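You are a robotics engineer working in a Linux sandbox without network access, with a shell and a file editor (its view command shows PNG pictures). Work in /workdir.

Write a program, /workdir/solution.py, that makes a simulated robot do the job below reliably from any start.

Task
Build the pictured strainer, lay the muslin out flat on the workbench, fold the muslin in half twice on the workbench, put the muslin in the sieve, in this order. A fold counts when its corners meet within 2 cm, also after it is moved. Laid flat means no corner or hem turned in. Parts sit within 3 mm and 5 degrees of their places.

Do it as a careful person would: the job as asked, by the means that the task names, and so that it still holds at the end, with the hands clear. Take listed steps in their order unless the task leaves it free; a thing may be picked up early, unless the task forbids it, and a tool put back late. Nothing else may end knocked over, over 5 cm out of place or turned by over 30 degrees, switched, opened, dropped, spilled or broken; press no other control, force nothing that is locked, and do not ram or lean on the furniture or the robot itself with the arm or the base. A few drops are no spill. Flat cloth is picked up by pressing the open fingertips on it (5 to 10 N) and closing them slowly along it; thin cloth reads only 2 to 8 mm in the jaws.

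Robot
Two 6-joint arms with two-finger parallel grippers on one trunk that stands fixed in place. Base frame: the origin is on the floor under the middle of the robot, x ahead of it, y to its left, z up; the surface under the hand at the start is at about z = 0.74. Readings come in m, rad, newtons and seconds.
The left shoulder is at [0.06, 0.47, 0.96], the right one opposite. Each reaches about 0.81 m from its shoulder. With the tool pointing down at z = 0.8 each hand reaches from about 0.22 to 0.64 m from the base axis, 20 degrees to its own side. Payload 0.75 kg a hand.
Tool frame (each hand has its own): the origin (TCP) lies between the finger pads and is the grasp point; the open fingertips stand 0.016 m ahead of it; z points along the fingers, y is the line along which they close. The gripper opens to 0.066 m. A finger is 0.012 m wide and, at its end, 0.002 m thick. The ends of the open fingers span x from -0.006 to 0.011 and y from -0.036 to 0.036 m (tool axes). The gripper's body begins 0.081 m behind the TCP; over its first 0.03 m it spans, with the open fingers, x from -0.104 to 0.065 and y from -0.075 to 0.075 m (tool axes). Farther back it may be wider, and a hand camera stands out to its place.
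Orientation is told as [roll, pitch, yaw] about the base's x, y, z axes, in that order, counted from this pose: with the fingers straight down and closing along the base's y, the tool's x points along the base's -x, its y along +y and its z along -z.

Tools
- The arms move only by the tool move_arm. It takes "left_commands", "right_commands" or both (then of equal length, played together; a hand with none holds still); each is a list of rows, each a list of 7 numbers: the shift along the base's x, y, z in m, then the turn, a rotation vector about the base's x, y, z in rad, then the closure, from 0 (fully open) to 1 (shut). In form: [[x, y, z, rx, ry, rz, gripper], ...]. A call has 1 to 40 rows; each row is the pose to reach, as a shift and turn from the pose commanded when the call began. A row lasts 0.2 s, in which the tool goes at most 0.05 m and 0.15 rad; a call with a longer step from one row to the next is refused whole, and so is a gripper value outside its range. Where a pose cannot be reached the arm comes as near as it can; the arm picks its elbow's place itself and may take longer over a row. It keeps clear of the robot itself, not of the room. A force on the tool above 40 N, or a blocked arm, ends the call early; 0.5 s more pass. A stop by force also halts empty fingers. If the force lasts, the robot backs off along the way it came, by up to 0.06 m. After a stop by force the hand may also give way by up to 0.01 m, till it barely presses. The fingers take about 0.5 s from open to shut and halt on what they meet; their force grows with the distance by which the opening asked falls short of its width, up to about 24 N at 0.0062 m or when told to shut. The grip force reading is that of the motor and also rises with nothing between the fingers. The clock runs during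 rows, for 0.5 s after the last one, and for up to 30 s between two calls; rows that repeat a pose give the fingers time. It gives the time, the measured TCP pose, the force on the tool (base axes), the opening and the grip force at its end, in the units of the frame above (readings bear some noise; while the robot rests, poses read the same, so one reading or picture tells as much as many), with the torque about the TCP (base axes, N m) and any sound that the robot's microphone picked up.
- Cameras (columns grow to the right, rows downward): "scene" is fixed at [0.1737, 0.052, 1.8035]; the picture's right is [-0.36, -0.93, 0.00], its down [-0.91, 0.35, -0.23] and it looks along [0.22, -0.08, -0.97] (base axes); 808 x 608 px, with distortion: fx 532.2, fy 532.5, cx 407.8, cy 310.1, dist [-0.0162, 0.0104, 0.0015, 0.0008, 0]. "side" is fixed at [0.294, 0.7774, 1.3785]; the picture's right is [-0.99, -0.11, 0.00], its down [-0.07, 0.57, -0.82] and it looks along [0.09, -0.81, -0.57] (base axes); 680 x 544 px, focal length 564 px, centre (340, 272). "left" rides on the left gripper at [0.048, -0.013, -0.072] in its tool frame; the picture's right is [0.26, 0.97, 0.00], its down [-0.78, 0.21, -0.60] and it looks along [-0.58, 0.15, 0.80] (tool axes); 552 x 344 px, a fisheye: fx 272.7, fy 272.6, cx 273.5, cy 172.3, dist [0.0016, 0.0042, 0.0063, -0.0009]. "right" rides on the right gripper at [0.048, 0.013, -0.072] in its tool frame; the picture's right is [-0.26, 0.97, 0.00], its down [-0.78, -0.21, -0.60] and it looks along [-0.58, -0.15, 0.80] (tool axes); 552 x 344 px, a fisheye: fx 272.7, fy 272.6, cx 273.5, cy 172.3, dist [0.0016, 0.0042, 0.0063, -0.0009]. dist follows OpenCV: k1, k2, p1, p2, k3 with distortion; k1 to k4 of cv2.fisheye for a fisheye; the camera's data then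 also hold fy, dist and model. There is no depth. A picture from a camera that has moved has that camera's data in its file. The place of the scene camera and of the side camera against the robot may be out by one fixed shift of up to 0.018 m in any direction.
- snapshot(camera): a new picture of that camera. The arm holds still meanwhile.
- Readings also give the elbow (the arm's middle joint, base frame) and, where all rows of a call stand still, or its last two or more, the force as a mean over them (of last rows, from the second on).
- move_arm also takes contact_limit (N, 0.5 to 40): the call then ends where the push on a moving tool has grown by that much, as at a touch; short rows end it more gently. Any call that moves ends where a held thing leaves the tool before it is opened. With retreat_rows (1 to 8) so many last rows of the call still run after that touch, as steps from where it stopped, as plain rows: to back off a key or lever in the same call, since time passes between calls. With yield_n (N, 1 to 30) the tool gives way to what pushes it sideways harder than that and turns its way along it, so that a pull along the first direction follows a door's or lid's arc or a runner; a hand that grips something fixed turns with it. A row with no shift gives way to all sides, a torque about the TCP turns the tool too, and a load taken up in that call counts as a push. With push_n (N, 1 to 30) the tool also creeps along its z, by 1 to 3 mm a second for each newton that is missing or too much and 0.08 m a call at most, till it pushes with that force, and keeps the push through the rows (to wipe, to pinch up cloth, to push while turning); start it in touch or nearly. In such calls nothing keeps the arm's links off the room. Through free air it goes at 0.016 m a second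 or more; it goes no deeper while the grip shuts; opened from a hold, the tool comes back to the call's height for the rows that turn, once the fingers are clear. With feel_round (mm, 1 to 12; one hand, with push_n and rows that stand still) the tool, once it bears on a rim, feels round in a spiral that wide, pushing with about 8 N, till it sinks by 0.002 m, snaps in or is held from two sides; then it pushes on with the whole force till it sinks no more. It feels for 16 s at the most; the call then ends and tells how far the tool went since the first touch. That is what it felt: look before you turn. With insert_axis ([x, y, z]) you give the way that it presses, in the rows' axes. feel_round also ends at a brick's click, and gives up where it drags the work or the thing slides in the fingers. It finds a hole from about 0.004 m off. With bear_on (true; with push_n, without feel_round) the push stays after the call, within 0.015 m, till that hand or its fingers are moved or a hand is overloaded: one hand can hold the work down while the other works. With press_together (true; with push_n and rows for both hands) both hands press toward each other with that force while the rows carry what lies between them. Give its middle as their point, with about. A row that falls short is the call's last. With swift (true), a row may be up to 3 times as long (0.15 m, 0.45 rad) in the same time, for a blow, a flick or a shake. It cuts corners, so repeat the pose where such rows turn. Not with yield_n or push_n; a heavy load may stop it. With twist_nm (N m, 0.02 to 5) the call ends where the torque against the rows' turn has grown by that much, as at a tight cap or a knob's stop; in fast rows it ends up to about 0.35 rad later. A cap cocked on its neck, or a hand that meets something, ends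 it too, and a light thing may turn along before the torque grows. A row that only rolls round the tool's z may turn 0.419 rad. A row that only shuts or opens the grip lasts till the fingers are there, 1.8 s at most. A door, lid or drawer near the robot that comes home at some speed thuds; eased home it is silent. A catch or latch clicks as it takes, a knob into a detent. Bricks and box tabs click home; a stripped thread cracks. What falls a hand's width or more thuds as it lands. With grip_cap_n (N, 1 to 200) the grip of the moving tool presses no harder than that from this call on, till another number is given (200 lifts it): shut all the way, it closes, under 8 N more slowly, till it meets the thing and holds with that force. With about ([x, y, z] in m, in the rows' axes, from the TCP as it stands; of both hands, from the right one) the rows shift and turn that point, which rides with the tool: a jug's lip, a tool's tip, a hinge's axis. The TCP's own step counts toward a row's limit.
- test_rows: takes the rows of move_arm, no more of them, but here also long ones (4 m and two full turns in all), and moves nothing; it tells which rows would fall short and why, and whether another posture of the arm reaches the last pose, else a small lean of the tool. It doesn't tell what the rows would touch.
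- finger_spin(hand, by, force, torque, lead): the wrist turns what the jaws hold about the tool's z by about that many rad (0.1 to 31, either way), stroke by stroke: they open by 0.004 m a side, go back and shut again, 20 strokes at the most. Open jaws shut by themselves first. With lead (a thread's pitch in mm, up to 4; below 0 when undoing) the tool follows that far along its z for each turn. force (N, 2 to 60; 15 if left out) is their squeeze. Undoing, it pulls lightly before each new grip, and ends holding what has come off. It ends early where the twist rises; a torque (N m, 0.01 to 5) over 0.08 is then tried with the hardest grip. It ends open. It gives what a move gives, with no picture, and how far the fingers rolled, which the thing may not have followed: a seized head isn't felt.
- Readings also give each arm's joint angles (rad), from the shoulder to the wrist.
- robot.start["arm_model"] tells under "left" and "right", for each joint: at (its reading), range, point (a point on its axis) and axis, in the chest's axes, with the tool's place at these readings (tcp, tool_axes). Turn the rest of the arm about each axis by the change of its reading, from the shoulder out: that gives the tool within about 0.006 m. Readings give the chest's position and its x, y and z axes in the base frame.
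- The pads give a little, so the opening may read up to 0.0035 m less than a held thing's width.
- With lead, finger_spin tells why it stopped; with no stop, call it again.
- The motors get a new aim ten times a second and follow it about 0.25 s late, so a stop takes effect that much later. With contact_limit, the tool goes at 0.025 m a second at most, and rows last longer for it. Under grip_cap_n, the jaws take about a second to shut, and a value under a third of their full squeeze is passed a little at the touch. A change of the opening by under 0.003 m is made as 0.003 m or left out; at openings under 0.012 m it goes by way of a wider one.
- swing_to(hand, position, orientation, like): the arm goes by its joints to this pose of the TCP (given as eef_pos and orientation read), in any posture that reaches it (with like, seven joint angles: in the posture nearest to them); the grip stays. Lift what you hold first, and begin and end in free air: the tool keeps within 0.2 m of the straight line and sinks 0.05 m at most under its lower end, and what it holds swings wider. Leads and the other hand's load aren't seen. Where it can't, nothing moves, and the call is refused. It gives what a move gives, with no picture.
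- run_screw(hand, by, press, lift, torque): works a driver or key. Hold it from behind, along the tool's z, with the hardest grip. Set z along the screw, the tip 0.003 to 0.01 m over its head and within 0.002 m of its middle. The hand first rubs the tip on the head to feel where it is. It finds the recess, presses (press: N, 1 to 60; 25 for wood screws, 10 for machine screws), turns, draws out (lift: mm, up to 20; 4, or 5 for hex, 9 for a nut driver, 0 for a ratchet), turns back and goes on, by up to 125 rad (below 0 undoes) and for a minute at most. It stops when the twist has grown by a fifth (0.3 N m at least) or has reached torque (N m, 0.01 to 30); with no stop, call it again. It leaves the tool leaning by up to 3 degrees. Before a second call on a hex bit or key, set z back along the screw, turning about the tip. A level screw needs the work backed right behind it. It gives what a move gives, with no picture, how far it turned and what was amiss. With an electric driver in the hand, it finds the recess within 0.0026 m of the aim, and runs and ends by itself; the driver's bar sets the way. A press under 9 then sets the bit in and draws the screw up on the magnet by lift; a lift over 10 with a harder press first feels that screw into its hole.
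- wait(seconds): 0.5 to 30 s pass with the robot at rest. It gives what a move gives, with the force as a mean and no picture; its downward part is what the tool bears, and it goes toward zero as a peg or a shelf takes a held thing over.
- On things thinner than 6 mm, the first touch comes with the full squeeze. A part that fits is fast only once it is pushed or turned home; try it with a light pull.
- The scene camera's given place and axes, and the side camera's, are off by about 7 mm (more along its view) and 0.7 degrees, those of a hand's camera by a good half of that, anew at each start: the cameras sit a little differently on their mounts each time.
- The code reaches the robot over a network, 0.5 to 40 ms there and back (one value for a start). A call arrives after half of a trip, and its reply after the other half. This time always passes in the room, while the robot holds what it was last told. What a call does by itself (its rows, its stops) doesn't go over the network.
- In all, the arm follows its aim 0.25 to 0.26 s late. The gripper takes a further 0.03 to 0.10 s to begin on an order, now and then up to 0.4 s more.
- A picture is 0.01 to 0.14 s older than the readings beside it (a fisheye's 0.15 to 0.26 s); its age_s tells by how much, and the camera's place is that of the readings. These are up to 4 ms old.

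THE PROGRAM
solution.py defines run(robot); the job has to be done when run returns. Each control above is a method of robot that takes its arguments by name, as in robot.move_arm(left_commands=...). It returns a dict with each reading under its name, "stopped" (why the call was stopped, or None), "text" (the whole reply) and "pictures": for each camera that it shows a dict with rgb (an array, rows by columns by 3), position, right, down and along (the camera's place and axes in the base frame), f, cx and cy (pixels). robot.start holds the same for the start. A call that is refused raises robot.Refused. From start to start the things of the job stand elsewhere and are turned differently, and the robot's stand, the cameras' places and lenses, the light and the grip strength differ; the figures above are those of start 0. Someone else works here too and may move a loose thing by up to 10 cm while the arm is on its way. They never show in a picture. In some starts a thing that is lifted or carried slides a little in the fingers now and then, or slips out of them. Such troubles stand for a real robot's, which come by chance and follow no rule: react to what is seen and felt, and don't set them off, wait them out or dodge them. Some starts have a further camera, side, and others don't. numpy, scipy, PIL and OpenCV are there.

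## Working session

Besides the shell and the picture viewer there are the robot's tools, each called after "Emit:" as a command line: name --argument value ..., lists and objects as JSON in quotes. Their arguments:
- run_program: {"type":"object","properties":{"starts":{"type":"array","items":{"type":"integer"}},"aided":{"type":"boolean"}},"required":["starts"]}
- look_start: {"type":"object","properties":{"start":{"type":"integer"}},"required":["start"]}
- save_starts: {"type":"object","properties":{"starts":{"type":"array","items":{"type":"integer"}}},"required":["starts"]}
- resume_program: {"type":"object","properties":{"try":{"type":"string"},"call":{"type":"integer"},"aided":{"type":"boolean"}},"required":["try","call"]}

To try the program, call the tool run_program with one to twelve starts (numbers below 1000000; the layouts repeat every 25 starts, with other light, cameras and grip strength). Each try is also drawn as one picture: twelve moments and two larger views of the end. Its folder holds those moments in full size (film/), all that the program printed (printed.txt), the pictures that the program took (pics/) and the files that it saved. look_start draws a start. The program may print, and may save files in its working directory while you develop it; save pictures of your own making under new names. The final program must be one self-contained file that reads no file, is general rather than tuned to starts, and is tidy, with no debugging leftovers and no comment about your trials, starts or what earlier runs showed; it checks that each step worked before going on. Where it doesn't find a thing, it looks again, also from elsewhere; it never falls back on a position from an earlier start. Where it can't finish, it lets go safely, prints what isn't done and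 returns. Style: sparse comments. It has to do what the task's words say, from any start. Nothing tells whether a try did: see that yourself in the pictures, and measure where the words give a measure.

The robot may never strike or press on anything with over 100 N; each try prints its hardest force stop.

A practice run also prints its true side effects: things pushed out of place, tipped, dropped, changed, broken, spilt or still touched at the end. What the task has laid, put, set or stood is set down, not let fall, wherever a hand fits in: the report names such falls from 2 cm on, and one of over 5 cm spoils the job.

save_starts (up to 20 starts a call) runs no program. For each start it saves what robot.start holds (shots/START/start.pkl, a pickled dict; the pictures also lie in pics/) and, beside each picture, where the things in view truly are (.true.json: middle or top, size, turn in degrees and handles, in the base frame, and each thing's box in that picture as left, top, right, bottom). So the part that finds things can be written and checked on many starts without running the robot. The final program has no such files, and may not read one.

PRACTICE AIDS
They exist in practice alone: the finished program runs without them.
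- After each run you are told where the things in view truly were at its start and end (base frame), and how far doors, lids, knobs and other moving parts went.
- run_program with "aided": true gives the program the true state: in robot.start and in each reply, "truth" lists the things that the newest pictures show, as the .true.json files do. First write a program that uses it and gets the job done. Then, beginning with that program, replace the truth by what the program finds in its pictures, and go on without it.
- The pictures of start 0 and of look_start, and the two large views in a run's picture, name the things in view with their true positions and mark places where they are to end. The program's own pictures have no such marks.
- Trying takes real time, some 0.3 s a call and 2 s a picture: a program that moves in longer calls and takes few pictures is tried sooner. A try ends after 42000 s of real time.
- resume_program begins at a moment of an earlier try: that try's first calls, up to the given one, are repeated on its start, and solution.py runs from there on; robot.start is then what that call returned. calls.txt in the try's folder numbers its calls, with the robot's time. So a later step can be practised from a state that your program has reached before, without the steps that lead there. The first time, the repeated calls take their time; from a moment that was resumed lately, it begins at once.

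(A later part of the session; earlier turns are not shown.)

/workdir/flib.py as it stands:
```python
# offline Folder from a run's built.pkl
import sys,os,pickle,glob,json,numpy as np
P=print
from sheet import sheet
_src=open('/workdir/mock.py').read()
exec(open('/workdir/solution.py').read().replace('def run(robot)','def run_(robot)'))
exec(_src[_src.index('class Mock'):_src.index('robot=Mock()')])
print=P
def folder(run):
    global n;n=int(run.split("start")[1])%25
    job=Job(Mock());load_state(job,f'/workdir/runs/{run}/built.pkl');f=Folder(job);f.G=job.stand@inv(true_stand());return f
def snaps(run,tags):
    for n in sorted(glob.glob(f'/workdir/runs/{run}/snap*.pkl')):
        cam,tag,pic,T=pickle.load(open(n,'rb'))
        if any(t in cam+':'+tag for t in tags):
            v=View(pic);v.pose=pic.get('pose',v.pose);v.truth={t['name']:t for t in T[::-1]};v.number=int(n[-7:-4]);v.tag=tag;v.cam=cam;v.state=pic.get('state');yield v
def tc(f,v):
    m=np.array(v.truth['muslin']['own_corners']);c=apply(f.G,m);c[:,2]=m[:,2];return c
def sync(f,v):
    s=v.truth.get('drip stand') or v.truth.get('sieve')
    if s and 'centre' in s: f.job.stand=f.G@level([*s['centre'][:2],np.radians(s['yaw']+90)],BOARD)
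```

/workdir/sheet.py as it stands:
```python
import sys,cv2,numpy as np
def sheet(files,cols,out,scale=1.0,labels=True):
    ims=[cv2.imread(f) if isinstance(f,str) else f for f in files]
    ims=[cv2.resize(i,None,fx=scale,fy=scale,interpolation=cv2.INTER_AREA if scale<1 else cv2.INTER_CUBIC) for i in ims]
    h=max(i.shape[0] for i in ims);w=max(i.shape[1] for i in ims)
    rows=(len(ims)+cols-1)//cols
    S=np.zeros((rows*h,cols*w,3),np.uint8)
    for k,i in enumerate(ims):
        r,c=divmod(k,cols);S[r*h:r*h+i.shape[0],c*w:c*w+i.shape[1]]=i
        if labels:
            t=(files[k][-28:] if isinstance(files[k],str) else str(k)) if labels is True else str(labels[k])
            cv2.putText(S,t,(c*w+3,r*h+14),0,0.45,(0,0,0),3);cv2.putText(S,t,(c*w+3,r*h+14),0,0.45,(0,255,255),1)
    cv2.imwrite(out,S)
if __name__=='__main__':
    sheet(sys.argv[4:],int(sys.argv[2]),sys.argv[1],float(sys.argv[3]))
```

```bash
cd /workdir && cat src/dev.py; cat src/cloth.py; cat eg.sh mk.sh
```

```text
import pickle, os
np.set_printoptions(linewidth=200, suppress=True, precision=4)
LOG=[]
KNOWN={}
def print(*a):
    with open('log.txt','a') as f: f.write(' '.join(str(x) for x in a)+'\n')
def note_truth(T):
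    legs=[t for t in T if t['name']=='bamboo leg']
    if legs: KNOWN['legs']=legs
    KNOWN.update({t['name']:t for t in T[::-1]})
_look=Rig.look
def look(self,arm=None,tag=''):
    name=arm.name if arm else 'scene'
    r=self.robot.snapshot(camera=name);T=r.get('truth') or []
    if not KNOWN: note_truth(self.robot.start.get('truth') or [])
    note_truth(T)
    view=View(r['pictures'][name])
    if arm: view.pose=arm.pose@arm.mount
    elif self.scene_pose is not None: view.pose=self.scene_pose
    import sys
    tag=tag or sys._getframe(1).f_code.co_name
    LOG.append(1);view.number=len(LOG);view.truth=T
    state={a.name:dict(pose=a.pose,q=a.q,errors=a.errors,mount=a.mount,width=a.width) for a in self.arms}
    pickle.dump((name,tag,dict(r['pictures'][name],pose=view.pose,state=state,calls=CALLS[0]),T),open('snap%03d.pkl'%len(LOG),'wb'))
    return view
Rig.look=look
def side(rig,tag=''):
    try: r=rig.robot.snapshot(camera='side')
    except rig.robot.Refused: return
    LOG.append(1);pickle.dump(('side',tag,r['pictures']['side'],r.get('truth') or []),open('snap%03d.pkl'%len(LOG),'wb'))
CALLS=[0]
_take=Rig.take
def take(self,reply):
    self.clock=reply['clock']
    import re,sys
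    where=[]
    fr=sys._getframe(1)
    while fr: where.append(fr.f_code.co_name);fr=fr.f_back
    where='<'.join(w for w in where if w not in('send','play','move','go','travel','run','<module>'))[:28]
    if reply['stopped']: print('   STOP',round(reply['clock'],1),where,reply['stopped'][8:52])
    for m in re.findall(r'(\w+) hand out of reach[^(]*\(([^)]*)',reply['text']): 
        if reply['clock']>DEV.get('short',0)+3: print('   SHORT',round(reply['clock'],1),where,m[0],m[1][:30])
        DEV['short']=reply['clock']
    return _take(self,reply)
Rig.take=take
def save_state(job,name='state.pkl'):
    pickle.dump(dict(arms={a.name:(a.errors,a.mount,a.nominal) for a in job.rig.arms},scene=job.rig.scene_pose,stand=job.stand,board=job.board,known=KNOWN),open(name,'wb'))
def load_state(job,name):
    d=pickle.load(open(name,'rb'))
    for a in job.rig.arms: a.errors,a.mount,a.nominal=d['arms'][a.name]
    job.rig.scene_pose,job.stand,job.board=d['scene'],d['stand'],d['board'];KNOWN.update(d['known'])
def true_stand():
    s=KNOWN['drip stand'];return level([*s['centre'][:2],np.radians(s['yaw']+90)],BOARD)
def dev_leg(b,view,corner):
    if 'legs' not in KNOWN: return ''
    S=true_stand();want=np.array([corner[0]*.0875,corner[1]*.0875,SOCKET_FLOOR+LEG/2])
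    d,t=min(((apply(inv(S),t['centre'])-want,t['tilt']) for t in KNOWN['legs']),key=lambda x:norm(x[0]))
    return 'TRUE',(d*1000).round(1),t
def dev_sieve(b,view):
    t=[t for t in view.truth if t['name']=='sieve' and 'centre' in t]
    if not t: return ''
    t=t[0];S=true_stand()
    return 'TRUE',(apply(inv(S),t['centre'])*1000).round(1),t['tilt'],wrap(t['yaw']-KNOWN['drip stand']['yaw'],90),t['foot_top_z']

def start_no():
    import re
    return int(re.search(r'start(\d+)',os.getcwd())[1])
def quick(job):
    name=f'/workdir/states/{start_no()}.pkl'
    if os.path.exists(name): load_state(job,name);job.park()
    else: job.calibrate();save_state(job)
def mus():
    m=KNOWN['muslin'];return np.array(m['own_corners']),m.get('lies_open')
def true_corners(f):
    G=f.job.stand@inv(true_stand());c=apply(G,mus()[0]);c[:,2]=mus()[0][:,2];return c
def try_build(job):
    job.calibrate();save_state(job)
    b=Builder(job)
    try: b.legs();b.sieve()
    except Failure as e:
        print('FAIL',e);job.rig.jaws({a:0.06 for a in job.rig.arms});job.park()
    save_state(job,'built.pkl')
    print('end',job.rig.clock)
def mm(x): return np.round(np.asarray(x)*1000).astype(int)

import itertools
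DEV={}
def ordered(f,box):
    c=true_corners(f);ways=[np.roll(c[::d],k,0) for d in (1,-1) for k in range(4)]
    return min(ways,key=lambda x:np.sum(np.minimum(norm(x[:,:2]-box),.15)))
def dev_pinch(f,grasps,how):
    for arm in grasps: f.rig.look(arm,'pinched')
    c=true_corners(f);name=[n+str(w.index(how)) for n,w in (('H',AT_HEM),('T',TOP_LAYER),('B',BOTH_LAYERS)) if how in w][0]
    print('  pinch',name,*[f'{a.name[0]}{a.width*1000:.1f} t{np.sort(mm(norm(c-a.tip)))[0]} s{np.degrees(f.grips[a].skew):.0f}' for a,(T,e) in grasps.items()],'#',len(LOG))
def dev_hang(f):
    f.rig.look(None,'hang');side(f.rig,'hang');c=true_corners(f);out=[]
    for a in f.rig.arms:
        i=np.argmin(norm(c-a.tip));b=min([(i+1)%4,(i-1)%4],key=lambda m:c[m,2]);out.append(norm(c[b]-a.tip))
    print('  hang',mm(out),'f',*[round(float(np.dot(a.force[:2],f.leftward))) for a in f.rig.arms])
def dev_state(f,patch,box,flaws):
    if f.rig.clock>DEV.get('limit',1e9)-50: raise Failure('time')
    if patch.area<.5*SIDE**2: return print('state',round(f.rig.clock),mus()[1],'#',len(LOG))
    c=ordered(f,box);d=norm(c[:,:2]-box-.004*unit(box.mean(0)-box))
    print('state',round(f.rig.clock),mus()[1],*[f'{mm(x)}/{mm(y)}z{mm(p[2]-BENCH)}' for x,y,p in zip(flaws,d,c)],'at',mm(f.local(box[0])-f.local(f.home)),'#',len(LOG))
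def dev_half(f,tips,flaws,leads):
    c=true_corners(f);low=c[np.argsort(c[:,2])[:2]];low=low[np.argsort(-low[:,1])];p=np.array([t.p for t in tips])
    print('  half',mm(flaws),'lead',mm(leads),'w',mm(f.local(p[0])-f.local(f.home))[1],'off',mm(f.local(low[:,:2])-f.local(p)).ravel(),'#',len(LOG))
    DEV['low']=[int(np.argmin(norm(c-p))) for p in low]
def dev_save(job): save_state(job)
def dev_tips(f,tag):
    _tips(f,tag)
    if f.rig.clock>DEV.get('limit',1e9) and tag in('raw1','raw2','comb','wiped','back'): raise Failure('time')
def _tips(f,tag):
    f.rig.look(None,tag);c=true_corners(f);a,b=DEV.get('low',(0,1));d=(b-a)%4;c=c[[a,(a-d)%4,(b+d)%4,b]];loc=f.local(c[:,:2])
    if tag.endswith('1'): print(tag.upper(),round(f.rig.clock),'L',mm(loc[1]-loc[0]),'R',mm(loc[2]-loc[3]),'z',mm(c[:,2]-BENCH),'#',len(LOG))
    else: print(tag.upper(),round(f.rig.clock),mm(loc[0]-f.local(f.home if tag!='end' else f.job.stand[:2,3])),*mm(loc[1:]-loc[0]),'z',mm(c[:,2]-BENCH),'gap',mm(norm(loc[:,None]-loc).max()),mm(norm(c[:,None]-c).max()),'#',len(LOG))
def trace_build(*a):
    with open('build.txt','a') as f: f.write(' '.join(str(x) for x in a)+'\n')
def resumed(robot,run='031'):
    old=pickle.load(open(f'/workdir/shots/{start_no()%25}/start.pkl','rb'))
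    robot.start['pictures']=old['pictures']
    for k in old: robot.start.setdefault(k,old[k])
    job=Job(robot);load_state(job,f'/workdir/runs/{run}_start{start_no()}/built.pkl')
    f=Folder(job);job.rig.clock=0
    f.follow_strainer();f.home=f.choose_home();f.withdraw()
    return f
def measure(f,xy):
    arm=f.right;T=f.hands.stances({arm:f.wish(arm,xy,0.0)})[arm];f.visit({arm:shifted(T,0.03*UP)},grip=0.9);f.rig.go(arm,shifted(T,0.008*UP),step=0.015);z=[]
    for n in (5,15):
        f.rig.play({arm:[T]*3},forces={arm:[-0.7*n*UP,-n*UP,-n*UP]},dogged=True);z.append(round((arm.tip[2]-BENCH)*1000,1))
    f.rig.go(arm,shifted(T,0.03*UP),step=0.015,gain=0);return [float(x) for x in z]

def dev_held(f):
    for a in f.rig.arms: f.rig.look(a,'held')
    c=true_corners(f);B=f.bench[:3,:3]
    print('  held',*[a.name[0]+' '+' '.join(str(mm((p-a.tip)@B)) for p in c[np.argsort(c[:,2])] if norm(p-a.tip)<.07) for a in f.rig.arms])
def dev_inspect(f,box,ks,tag):
    ends={arm:Corner(box[k],unit(box.mean(0)-box[k] if len(ks)<2 else unit(box[k-1]-box[k])+unit(box[k-3]-box[k])),slant=arm.side*np.pi/4*(len(ks)>1)) for arm,k in ks.items()}
    if not f.can_pinch(ends): return print('  no inspect')
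    f.visit({arm:shifted(T,0.04*UP-0.02*at(T[:2,2],0.0)-0.017*e) for arm,(T,e) in f.grasps(ends,AT_HEM[0]).items()},grip=0.0)
    for arm in ends: f.rig.look(arm,tag)
    f.withdraw(*ends)
def layers(f):
    c=true_corners(f);a,b=DEV.get('low',(0,1));d=(b-a)%4;return c[[a,(a-d)%4,(b+d)%4,b]]
def dev_low(f,spot):
    a=f.left;f.rig.look(a,'low');p=apply(a.pose,[0,a.width/2,TIP]);print('  low',mm([*(f.local(p[:2])-spot),p[2]-BENCH]),'tips',*[mm([*(f.local(c[:2])-spot),c[2]-BENCH]) for c in layers(f)])
def dev_scooped(f):
    a=f.left;f.rig.look(a,'pinched')
    print('  scooped',round(a.width*1000,1),*[mm((p-a.tip)@a.pose[:3,:3]) for p in layers(f)],'#',len(LOG))
def dev_jut(f,tip,goal,box):
    print('  jutted',mm(f.local(tip)-f.local(goal)),'true',mm(f.local(layers(f)[0,:2])-f.local(goal)),round(np.degrees(heading(box[1]-box[0])-heading(-f.leftward))),'#',len(LOG))
def endgame(f):
    f.second_fold();dev_tips(f,'fold2')
    f.pick_up();f.carry();f.rig.look(f.left,'inspect3');f.withdraw();dev_tips(f,'end');print('DONE',f.in_sieve())
    trace_build('  end', dev_sieve(None, f.rig.look()), [dev_leg(None, None, c)[1:] for c in CORNERS])
def from_strip(robot,run):
    f=resumed(robot,run);c=true_corners(f);o=np.argsort(-c[:,1]);a=min(o[:2],key=lambda k:c[k,2]);DEV['low']=[a,[k for k in o[2:] if (k-a)%2][0]]
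    dev_tips(f,'fold1');return f
def dev_count():
    DEV['count']=DEV.get('count',0)+1;return True
def failed(e):
    import traceback;print('FAIL',repr(e),[(x.name,x.lineno) for x in traceback.extract_tb(e.__traceback__)])

report=print
def dev_begin(w):
    if isinstance(w,Folder):
        save_state(w.job,'built.pkl');print('built',round(w.rig.clock),'home',mm(w.local(w.home)));DEV['limit']=w.rig.clock+LIMIT
def dev_end(job):
    print('DONE',round(job.rig.clock));trace_build('  end', dev_sieve(None, job.rig.look()), [dev_leg(None, None, c)[1:] for c in CORNERS])
LIMIT=430

def _slip(self):
    import sys;print('  SLIP',sys._getframe(1).f_code.co_name)
Slip.__init__=_slip

VARS={}
def var(name,default):
    return VARS.get(name,default)
def dev_wings(f,tag,along):
    a=f.right;f.rig.look(a,tag);f.rig.look(None,tag);c=layers(f)
    print('  '+tag,round(a.width*1000,1),'tilt',round(yaw_and_tilt(a.pose)[1]@along,2),*[mm([*(f.local(p[:2])-f.local(a.tip[:2])),p[2]-BENCH]) for p in c[2:]],'#',len(LOG))


SIDE = 0.272


def cross(a, b):
    return a[..., 0] * b[..., 1] - a[..., 1] * b[..., 0]


def turned(v, a):
    return v @ spin(2, a)[:2, :2].T


def line_through(points):
    fit = cv2.fitLine(np.float32(points * 1000), cv2.DIST_L1, 0, 0.01, 0.01).ravel().astype(float)
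    return fit[2:] / 1000, fit[:2]


def meeting(first, second):
    (p, d), (q, e) = first, second
    return p + d * cross(q - p, e) / (cross(d, e) or 1e-9)


def creamy(view):
    """How much each pixel looks like the muslin rather than the bench, the wood or the robot."""
    a, b, light = tints(view).transpose(2, 0, 1)
    return ramp(a, 0.04, 0.18) * ramp(a - 0.5 * b, 0.44, 0.36) * ramp(light - 3 * b, -1.1, -0.7)


def green(view):
    return ramp(tints(view)[..., 0], 0.13, 0.07)


def largest(mask):
    labels, n = ndimage.label(cv2.morphologyEx(mask.astype(np.uint8), cv2.MORPH_OPEN, np.ones((3, 3), np.uint8)))
    return ndimage.binary_fill_holes(labels == 1 + np.argmax(np.bincount(labels.ravel())[1:])) if n else None


class Corner:
    """A point of a silhouette, the direction into the cloth, the outline's turn there, and the slant at which to pinch it."""

    def __init__(self, p, inward, turn=np.pi / 2, slant=0.0):
        self.p, self.inward, self.turn, self.slant = p, inward, turn, slant

    def slanted(self, slant):
        return Corner(self.p, self.inward, self.turn, slant)


class Patch:
    """The muslin's silhouette, as an anticlockwise line of points a millimetre apart; free marks those beside bare bench."""

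    def __init__(self, plan, mask, bare):
        self.plan, self.mask, self.bare, self.area = plan, np.float32(mask), np.float32(bare * ~mask), mask.sum() * plan.step ** 2
        self.middle = plan.world(np.argwhere(mask).mean(0)[::-1])
        rim = max(cv2.findContours(mask.astype(np.uint8), cv2.RETR_EXTERNAL, cv2.CHAIN_APPROX_NONE)[0], key=len)[:, 0]
        rim = ndimage.gaussian_filter1d(plan.world(rim), 1.5, axis=0, mode='wrap')
        rim = rim if cross(rim, np.roll(rim, -1, 0)).sum() > 0 else rim[::-1]
        rim = np.vstack([rim, rim[:1]])
        run = np.r_[0, np.cumsum(norm(np.diff(rim, axis=0)))]
        self.rim = np.stack([np.interp(np.arange(0, run[-1], 0.001), run, rim[:, k]) for k in (0, 1)], -1)
        self.along = unit(np.roll(self.rim, -4, 0) - np.roll(self.rim, 4, 0))
        outside = self.rim + 0.005 * self.along[:, ::-1] * [1, -1]
        self.free = sample(self.bare, plan.cell(outside)[None], cv2.BORDER_CONSTANT)[0] > 0.5

    def corners(self, n=15, least=0.5):
        back, ahead = np.roll(self.rim, n, 0) - self.rim, np.roll(self.rim, -n, 0) - self.rim
        turn = np.arctan2(cross(-back, ahead), np.sum(-back * ahead, -1))
        peaks = np.flatnonzero((turn == ndimage.maximum_filter1d(turn, 2 * n - 5, mode='wrap')) & (turn > least))
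        return [Corner(self.rim[i], unit(unit(back[i]) + unit(ahead[i])), turn[i]) for i in peaks]

    def edge(self, a, b, reach, trim=0.15):
        """The points of the outline that run along the middle of a line."""
        way = unit(b - a)
        share = (self.rim - a) @ way / norm(b - a)
        return self.rim[self.free & (np.abs(share - 0.5) < 0.5 - trim) & (np.abs(cross(way, self.rim - a)) < reach) & (self.along @ way > 0.8)]

    def quad(self, first):
        """Where the four sides would meet if they ran on straight, anticlockwise from the corner that lies furthest one way."""
        box = cv2.boxPoints(cv2.minAreaRect(np.float32(self.rim * 1000))).astype(float) / 1000
        box = box if cross(box[1] - box[0], box[2] - box[1]) > 0 else box[::-1]
        box, lines = np.roll(box, -np.argmax(box @ first), 0), []
        for a, b in zip(box, np.roll(box, -1, 0)):
            points = self.edge(a, b, 0.05)
            lines.append(line_through(points if len(points) > 30 else np.array([a, b])))
        return np.array([meeting(lines[k], lines[k - 1]) for k in range(4)])

    def square(self, first):
        """The square that the cloth would fill if it lay flat, anticlockwise from the corner that lies furthest one way."""
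        rim, out = self.rim[::3], self.along[::3, ::-1] * [1, -1]

        def place(axis):
            s = rim @ axis
            ends = s.min() + SIDE / 2, s.max() - SIDE / 2
            middles = np.arange(min(ends) - 0.02, max(ends) + 0.02, 0.002)
            beyond = np.abs(s - middles[:, None]) - SIDE / 2
            score = np.sum((np.abs(out @ axis) > 0.97) * (1 - 0.2 * out @ first) * np.exp(-(beyond / 0.004) ** 2) - (beyond > 0.007), 1)
            return score.max(), middles[np.argmax(score)] * axis

        angles = np.radians(np.arange(180))
        scores, middles = zip(*map(place, toward(angles).T))
        k = np.argmax(np.add(scores[:90], scores[90:]))
        middle, axes = middles[k] + middles[k + 90], SIDE / 2 * toward(angles[[k, k + 90]]).T

        def shape(x):
            return np.array([[1 + x[3], x[5] + x[2]], [x[5] - x[2], 1 + x[4]]]) @ axes

        def beyond(x):
            return (np.abs((rim - middle - x[:2]) @ inv(shape(x))).max(1) - 1) * SIDE / 2

        x, _ = solve(beyond, np.zeros(6), [0.01, 0.01, 0.05, 0.01, 0.01, 0.006], np.full(len(rim), 8e3), 0.005)
        box = middle + x[:2] + np.array([[1, 1], [-1, 1], [-1, -1], [1, -1]]) @ shape(x)
        return np.roll(box, -np.argmax(box @ first), 0)

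    def align(self, box, reach, turn=1e-4, sides=(0, 1, 2, 3)):
        """A box moved so that some of its sides lie on the outline."""
        rows, misses, middle = [np.zeros(3)], [0.0], box.mean(0)
        for k in sides:
            points, normal = self.edge(box[k], box[k - 3], reach, 0.07), turned(unit(box[k - 3] - box[k]), np.pi / 2)
            rows += [[*normal, cross(p - middle, normal)] for p in points]
            misses += list((points - box[k]) @ normal)
        x, rows = np.zeros(3), np.array(rows)
        for scale in (reach, 0.005):
            x, _ = solve(lambda x: rows @ x - misses, x, [reach / 2, reach / 2, turn], np.full(len(rows), 2e4), scale)
        return middle + x[:2] + turned(box - middle, x[2])

    def flaws(self, box, reach=SIDE / 2):
        """For each corner of a box, the side of a square as large as what the cloth lacks or has too much near it."""
        cells = np.stack(np.meshgrid(*[np.arange(-0.02, reach, 0.001)] * 2), -1)
        depth, out = cells.min(-1), []
        for k, p in enumerate(box):
            sides = box[[k - 1, k - 3]] - p
            filled, bare = (sample(layer, self.plan.cell(p + cells @ unit(sides))) for layer in (self.mask, self.bare))
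            wrong = bare * (depth > 0.003 + 0.02 * cells.max(-1)) + filled * (depth < -0.005)
            out.append(0.001 * np.sqrt(np.sum(wrong * np.all(cells < norm(sides) / 2, -1))))
        return np.array(out)

    def tip(self, p, inward):
        """The outermost point of the outline along a line through p."""
        return Corner(self.rim[np.argmin((self.rim - p) @ inward + 0.7 * np.abs(cross(inward, self.rim - p)))], inward)

    def tips(self, quad):
        return [self.tip(p, unit(unit(quad[k - 1] - p) + unit(quad[k - 3] - p))) for k, p in enumerate(quad)]

    def bluntness(self, corner):
        """How far a corner stays short of where the hems on either side of it would meet."""
        around = np.roll(self.rim, -np.argmin(norm(self.rim - corner.p)), 0)
        return (corner.p - meeting(line_through(around[18:50]), line_through(around[-50:-18]))) @ corner.inward

    def confirm(self, corner, reach):
        """A corner from another picture, as this one has it if it shows it well."""
        seen = self.tip(corner.p, corner.inward)
        around = np.argmin(norm(self.rim - seen.p)) + np.arange(-5, 6)
        clear = norm(seen.p - corner.p) < reach and self.free[around % len(self.free)].mean() > 0.7
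        return Corner(seen.p, corner.inward, corner.turn, corner.slant) if clear else corner
#!/bin/bash
# eg.sh RUNNO [pattern]: endgame summary
cd /workdir
for d in runs/$1_start*; do echo -n "== ${d##*start}: "; grep -E "${2:-^built|RAW1|FOLD2|END|shade|scooped|FAIL|Not}" $d/log.txt | tr -s ' ' | sed -E 's/ home.*//; s/\[ /[/g; s/np.(float|int)64//g; s/^(FOLD2|END|RAW2) [0-9]+ \[[^]]*\]/\1/; s/ # [0-9]+//' | cut -c1-100 | tr '\n' ';'; echo; done
#!/bin/bash
cd /workdir; cat src/base.py src/edges.py src/arm.py src/reach.py src/parts.py src/calib.py $(ls src/cloth.py 2>/dev/null) src/job.py $(ls src/build.py src/fold.py 2>/dev/null) "$@" > solution.py; python3 -m py_compile solution.py
```

```bash
cd /workdir && rm -f runs/076_*/snap*.pkl; cat vv.py | head -40; for s in 101 104; do echo "=== $s"; cat runs/078_start$s/log.txt | tr -s ' ' | sed -E 's/\[ /[/g; s/np.(float|int)64//g' | cut -c1-130; done
```

```text
# vv.py cols tags RUNNO[_startN].. : crops around the cloth
from flib import *
ims=[];lab=[]
for n in sys.argv[3:]:
  for r in sorted(glob.glob(f'/workdir/runs/{n}*')):
    for v in snaps(os.path.basename(r),sys.argv[2].split(',')):
        if v.cam in('left','right'): im=v.rgb[::-1,::-1,::-1][90:,60:-60].copy()
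        else:
            u=v.project(np.array(v.truth['muslin']['centre']));k=1.3 if v.cam=='side' else 1.15;x,y=int(u[0]-85*k),int(u[1]-50*k);im=cv2.resize(v.rgb[y:y+int(100*k),x:x+int(170*k),::-1],(432,254),interpolation=cv2.INTER_CUBIC)
        g=cv2.GaussianBlur(im.astype(float),(0,0),.8 if v.cam[0]!='s' else 1.6);im=np.uint8(np.clip(g+1.2*(g-cv2.GaussianBlur(g,(0,0),10)),0,255))
        ims.append(im);lab.append(f'{n[:3]} {r.split("start")[1]} {v.number} {v.tag}')
c=int(sys.argv[1]);sheet(ims,c,'/workdir/v/a.png',min(1.1,3.6/c),lab)
=== 101
built 248 home [-216 -142]
strainer 0.63 [54 55] -2
state 266 0.22 # 87
 spread 1
 slide 2 [-21 112] 0 miss [2 1]
 pinch H0 l2.1 t8 s-5 r2.3 t10 s5 # 93
 STOP 297.3 stretch<lay<spread<flatten<w in row 2 (right hand): the held thing left t
 SLIP stretch
state 313 0.28 # 94
 spread -1
 pinch T0 l1.8 t29 s108 r2.1 t77 s-5 # 99
 stretch [5, 0, -2, 0, 1, 2, 7] 297
 hang [237 234] f 17 6
state 349 0.54 89/36z9 120/272z12 28/39z2 56/40z1 at [-16 18] # 102
 spread -1
 pinch T0 l2.1 t29 s91 r2.1 t26 s-5 # 107
 stretch [11] 225
 hang [243 240] f 15 10
state 384 0.88 38/14z25 48/22z23 29/7z1 9/7z9 at [-25 19] # 110
 pull
 slide 2 [50 0] 0 miss [2 -1]
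state 395 0.89 9/9z23 10/14z24 24/48z1 9/7z9 at [20 9] # 111
 iron
 slide 2 [-81 -6] 2 miss [1 0]
 slide 4 [78 0] 0 miss [3 -2]
state 416 0.95 8/3z18 7/9z22 2/7z1 9/10z9 at [21 0] # 112
 pinch H0 l2.1 t28 s18 r8.6 t19 s5 # 116
 half [1 0] lead [14 -3] w 1 off [2 2 1 -6] # 117
 half [1 0] lead [10 -9] w -3 off [2 1 1 -5] # 118
 half [3 0] lead [0 -3] w -11 off [5 -1 1 -6] # 119
 land False
 land [-1 -1]
 land [2 -1]
 land [1 -3]
 held l [-16 16 -14] [-13 24 -4] r [-15 -16 -10] [-1 -7 17]
RAW1 457 L [-7 7] R [-10 15] z [1 5 8 1] # 126
 folded [3 7 -6 -6] [0 2 7 0]
 pinch B0 r2.3 t53 s0 # 129
 raised 2.1 tilt 0.84 [-39 43 32] [-47 -20 66] # 131
 raised 2.1 tilt 0.85 [-33 29 22] [-45 -20 68] # 133
 rolled 2.1 tilt 0.01 [-5 11 20] [-49 -22 29] # 135
 left behind 0.0 1.0
 stub [-1 -8]
 held2 2.1 tilt -0.0 [-13 15 13] [-45 -26 17] # 142
RAW2 481 [8 -16] [-5 6] [43 -12] [16 -11] z [1 7 5 44] gap 51 52 # 143
 slide 5 [-38 -73] 45 miss [-1 0]
 slide 5 [46 0] 0 miss [2 1]
COMB 506 [0 -116] [-7 2] [46 24] [17 -7] z [1 7 4 29] gap 58 58 # 146
 shade 201 0 # 147
 shade 0 0 # 148
WIPED 535 [11 -115] [-7 3] [51 21] [1 3] z [1 7 3 8] gap 60 61 # 149
 slide 5 [-9 0] 0 miss [3 2]
FOLD2 551 [2 -113] [-5 5] [51 22] [3 5] z [1 7 5 8] gap 59 59 # 152
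 stance 0.003 [0.6 0.87 0. ] [7 26 37] [1.05 0.2 -2.75] 1
 folded [1 0 2 4] [0 0 0 1]
 slide 4 [-65 38] -26 miss [-1 1]
 jutted [-3 1] true [16 -5] 21 # 154
 brink 1 # 155
 low [-2 -37 -25] tips [-12 -27 -16] [-32 -11 1] [27 -19 3] [-23 -13 5]
 scooped 2.6 [-3 5 -35] [-8 0 -43] [-46 9 -1] [-8 -1 -41] # 157
 left behind 0.02 0.79
UP 584 [3 -62] [4 11] [27 -11] [6 9] z [385 388 339 387] gap 32 58 # 159
DOWN 592 [214 244] [5 3] [40 -4] [4 0] z [184 193 148 191] gap 41 58 # 162
END 597 [-73 63] [1 5] [56 -20] [6 0] z [144 152 147 152] gap 60 61 # 163
 in sieve ((1.05), (0))
DONE 597
=== 104
built 233 home [-188 -182]
state 237 0.23 # 83
 spread 1
 slide 2 [-135 27] 0 miss [6 3]
 pinch H0 l1.5 t8 s-5 r1.7 t15 s5 # 89
 stretch [-1, 7] 223
 hang [247 230] f 14 6
state 279 0.85 41/35z12 59/68z7 3/6z1 10/10z1 at [26 26] # 92
 iron
 slide 3 [-103 -2] 13 miss [1 1]
 slide 4 [110 0] 0 miss [3 -1]
state 302 0.96 1/2z11 24/29z29 4/5z1 7/5z1 at [1 -7] # 93
 iron
 slide 2 [-110 2] -3 miss [0 0]
 slide 4 [102 0] 0 miss [3 3]
state 324 0.95 1/2z10 23/27z29 4/5z1 7/5z1 at [-4 2] # 94
 wipe
state 340 0.95 1/1z11 7/11z24 4/5z1 7/5z1 at [-2 2] # 95
 pinch H0 l1.9 t9 s-5 r9.7 t14 s5 # 99
 half [1 0] lead [11 6] w -7 off [5 4 6 -4] # 100
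 land [-2 3]
 land [0 -2]
 land [-1 1]
 land [0 -1]
 held l [-19 8 -4] [4 3 9] r [-10 -14 -11] [1 -6 13]
RAW1 366 L [10 -1] R [-4 6] z [1 8 8 1] # 107
 folded [-6 1 3 3] [0 0 0 0]
 pinch B0 r9.2 t61 s0 # 110
 raised 9.2 tilt 0.84 [-59 7 57] [-52 -63 1] # 112
 raised 9.2 tilt 0.85 [-53 19 39] [-50 -121 5] # 114
 rolled 9.2 tilt 0.01 [-56 14 29] [-77 -121 5] # 116
 left behind 0.52 0.47
 folded [-35 1 -30 4] [0 3 22 0]
 SLIP folded
FAIL Slip() [('work', 2557), ('second_fold', 2359), ('folded', 2352)]
strainer 0.65 [1 2] 0
state 392 0.44 # 120
 spread 1
 pinch T0 l2.4 t19 s-5 r1.7 t5 s5 # 125
 stretch [1, 3, 9] 256
 hang [240 237] f 14 7
state 428 0.93 14/7z1 15/13z1 1/3z1 7/6z1 at [7 2] # 128
 iron
 slide 2 [-94 5] 4 miss [0 1]
 slide 4 [102 0] 0 miss [2 0]
state 450 0.98 -2/7z6 5/6z1 1/4z1 7/6z1 at [1 1] # 129
 pinch H0 l1.9 t16 s-5 r1.9 t3 s5 # 133
 half [1 0] lead [20 9] w -3 off [2 6 -1 -1] # 134
 land [-2 3]
 land [0 -3]
 land [2 -1]
 land [-4 -2]
 held l [-13 14 -16] [3 14 5] r [-26 -9 -12] [0 -2 -1]
RAW1 476 L [-8 -4] R [12 7] z [1 10 2 1] # 141
 folded [-2 5 1 -2] [0 1 0 6]
 pinch B0 r1.9 t49 s0 # 144
 raised 1.9 tilt 0.84 [-48 -4 59] [-64 -48 1] # 146
 raised 1.9 tilt 0.84 [-46 3 65] [-70 -106 8] # 148
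 rolled 1.9 tilt 0.01 [-46 -14 38] [-84 -123 14] # 150
 left behind 0.62 0.37
 folded [-11 9 -49 -1] [0 13 12 6]
 SLIP folded
FAIL Slip() [('work', 2557), ('second_fold', 2359), ('folded', 2352)]
strainer 0.65 [0 2] 0
state 502 0.43 # 154
 spread 1
 STOP 511.9 stroke<pinch<take<take_edge< in row 5 (right hand): the held thing left t
 pinch T0 l1.9 t27 s18 r2.2 t18 s5 # 159
 stretch [4, 13] 234
 hang [216 245] f 11 9
state 538 0.46 # 162
 spread -1
 STOP 554.8 stroke<pinch<take<take_edge< in row 2 (right hand): the held thing left t
 pinch T0 l1.9 t24 s5 r0.0 t60 s-5 # 167
 pinch T1 r1.9 t48 s-5 # 169
 stretch [22] 156
 hang [214 253] f 8 14
state 589 0.75 75/83z8 50/54z31 6/1z3 56/49z17 at [-46 21] # 172
 iron
 slide 2 [-88 -40] -8 miss [1 0]
 slide 4 [117 0] 0 miss [2 2]
state 612 0.86 54/28z17 1/5z1 5/1z4 60/44z16 at [-7 -13] # 173
 iron
 slide 2 [-96 12] -1 miss [0 0]
 slide 4 [102 0] 0 miss [2 0]
FAIL Failure('time') [('run', 2767), ('work', 2554), ('flatten', 2255), ('dev_state', 2675)]
Not done: laying the muslin out flat, folding it in half twice, putting it in the sieve (time).
DONE 638
```

```bash
cd /workdir && cat pv.py | head -30; python3 pv.py 4 0.8 078_start101:114,116,125,127,128,129,130,134,141,143,148,152
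```

```text
# pv.py cols scale RUN:n,n,...
import sys,pickle
from sheet import sheet
ims=[];lab=[]
for a in sys.argv[3:]:
    run,ns=a.split(':')
    for n in ns.split(','):
        cam,tag,pic,T=pickle.load(open(f'/workdir/runs/{run}/snap{int(n):03d}.pkl','rb'));ims.append(pic['rgb'][...,::-1].copy());lab.append(f'{run[:3]} {run[9:]} {n} {tag}')
sheet(ims,int(sys.argv[1]),'/workdir/v/a.png',float(sys.argv[2]),lab)
```

View /workdir/v/a.png

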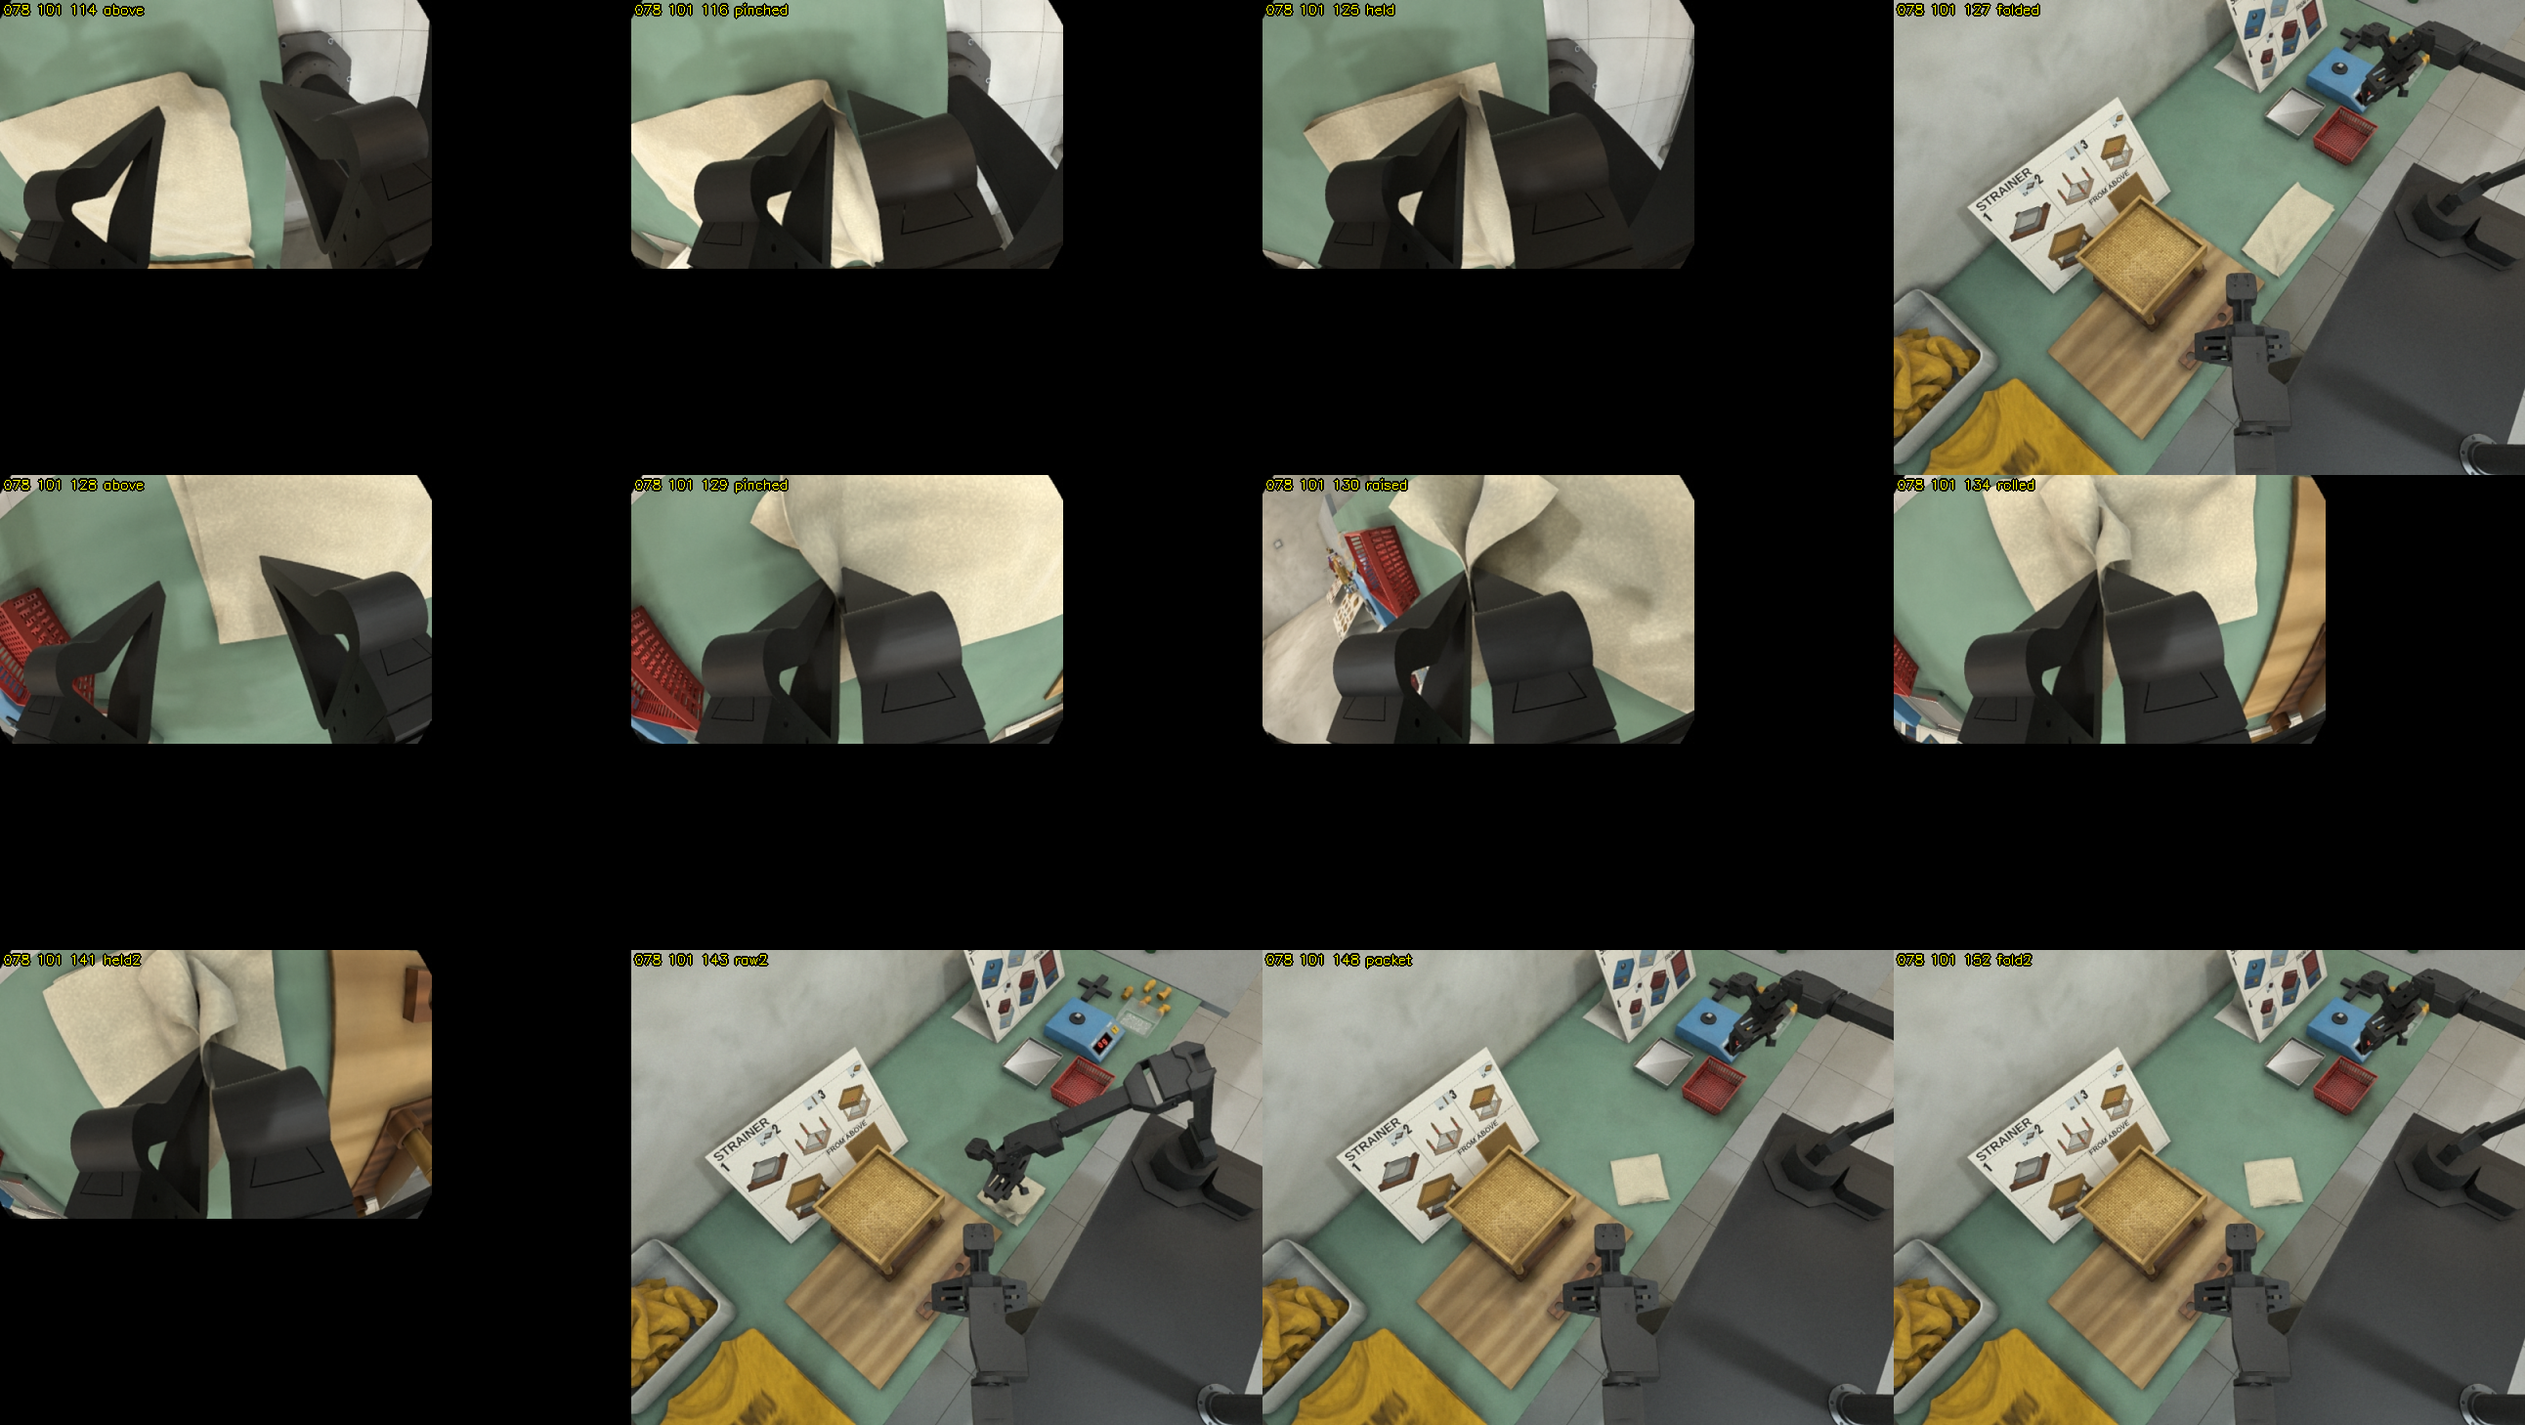

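```bash
cd /workdir && for d in runs/07[2-8]_start*; do grep -E "scooped|^FOLD2|^END" $d/log.txt | tr -s ' ' | sed -E 's/\[ /[/g; s/^(FOLD2|END).*gap/\1/; s/ # [0-9]+//' | tr '\n' ';' | grep scooped | sed "s/^/${d:5:3} ${d##*start}: /"; done | cut -c1-170
```

```text
076 27: FOLD2 106 106; scooped 1.9 [-8 3 -41] [-2 2 -43] [-51 -34 35] [27 -7 30];END 176 190;
076 28: FOLD2 37 40; scooped 2.7 [-3 -3 -25] [-15 -6 -35] [-19 -7 -36] [-39 -15 -26];END 33 36;
076 30: FOLD2 17 17; scooped 2.9 [3 -3 -11] [5 -3 -13] [-1 -2 -27] [7 -6 -23];END 14 15;
076 33: FOLD2 18 18; scooped 2.8 [-2 -1 -25] [-15 -2 -27] [2 -1 -31] [5 -5 -33];END 16 16;
076 36: FOLD2 9 11; scooped 2.8 [0 -1 -19] [2 -2 -23] [4 -2 -21] [2 -4 -21];END 5 8;
076 39: FOLD2 5 12; scooped 4.4 [3 1 -32] [5 0 -34] [2 -7 -35] [6 -7 -34];END 8 11;
076 44: FOLD2 62 62; scooped 2.0 [-7 0 -26] [23 4 -27] [-35 -9 7] [-2 -2 -31];END 72 73;
077 51: FOLD2 27 28; scooped 2.3 [-16 5 -30] [0 0 -41] [-12 2 -23] [-21 0 -25];END 260 262;
077 52: FOLD2 6 12; scooped 2.6 [-8 2 -38] [-6 1 -37] [-3 2 -42] [-2 -3 -41];END 9 15;
077 54: FOLD2 28 29; scooped 8.4 [-11 6 -32] [4 -5 -31] [-21 -7 -37] [-23 -1 -35];END 56 56;
077 56: FOLD2 36 36; scooped 6.8 [-11 9 -28] [7 8 -18] [-21 -1 -38] [-26 4 -28];END 45 46;
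077 57: FOLD2 24 24; scooped 3.6 [-7 0 -9] [0 -3 -27] [-11 -2 -21] [-7 0 -36];END 17 19;
077 59: FOLD2 38 38; scooped 1.5 [-24 18 -11] [2 -6 3] [-20 10 -12] [1 -7 1]; scooped 0.0 [-30 34 6] [-6 19 28] [-26 25 -1] [-10 8 34]; scooped 1.5 [-23 18 -16] [4 -6 -4]
077 60: FOLD2 9 13; scooped 3.7 [-5 3 -1] [8 3 -17] [12 1 -18] [13 0 -18];END 20 23;
077 62: FOLD2 7 9; scooped 2.9 [16 0 -9] [14 0 -15] [10 -1 -16] [11 -2 -15];END 5 10;
077 66: FOLD2 45 46; scooped 2.0 [-8 1 -20] [-22 10 -33] [6 -1 -3] [-20 -2 -16];END 190 190;
078 100: FOLD2 13 14; scooped 2.6 [15 7 5] [7 7 -4] [12 7 -9] [14 6 -7];END 12 16;
078 101: FOLD2 59 59; scooped 2.6 [-3 5 -35] [-8 0 -43] [-46 9 -1] [-8 -1 -41];END 60 61;
078 103: FOLD2 15 15; scooped 3.1 [-4 1 -29] [-9 -2 -34] [-15 1 -39] [-6 -4 -31];END 15 16;
078 106: FOLD2 16 19; scooped 4.7 [3 4 -30] [-13 4 -28] [2 -2 -35] [2 -3 -33];END 18 20;
078 109: FOLD2 9 16; scooped 2.7 [14 -3 -1] [14 -3 -3] [8 -4 -11] [9 -5 -11];END 6 13;
078 113: FOLD2 3 10; scooped 2.7 [9 2 -16] [7 1 -17] [7 1 -21] [10 -1 -22];END 3 12;
078 115: FOLD2 4 9; scooped 2.2 [-10 4 -36] [-12 4 -39] [-7 0 -44] [-8 0 -41];END 7 11;
078 119: FOLD2 8 10; scooped 6.5 [-4 -3 -15] [13 -6 -35] [12 -6 -36] [11 -11 -31];END 23 24;
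078 120: FOLD2 18 19; scooped 2.0 [-1 4 -26] [-17 4 -35] [-2 3 -33] [3 1 -28];END 26 26;grep: runs/072_start33/log.txt: No such file or directory
grep: runs/073_start33/log.txt: No such file or directory
grep: runs/074_start33/log.txt: No such file or directory
grep: runs/075_start26/log.txt: No such file or directory
grep: runs/075_start28/log.txt: No such file or directory
grep: runs/075_start31/log.txt: No such file or directory
grep: runs/075_start33/log.txt: No such file or directory
grep: runs/075_start34/log.txt: No such file or directory
grep: runs/075_start36/log.txt: No such file or directory
grep: runs/075_start38/log.txt: No such file or directory
grep: runs/075_start39/log.txt: No such file or directory
grep: runs/075_start40/log.txt: No such file or directory
grep: runs/075_start41/log.txt: No such file or directory
grep: runs/075_start44/log.txt: No such file or directory
grep: runs/075_start46/log.txt: No such file or directory
```

```bash
cd /workdir && python3 pv.py 4 0.8 078_start104:97,99,106,109,110,111,117,143,144,145,149,151
```

```text
(no output)
```

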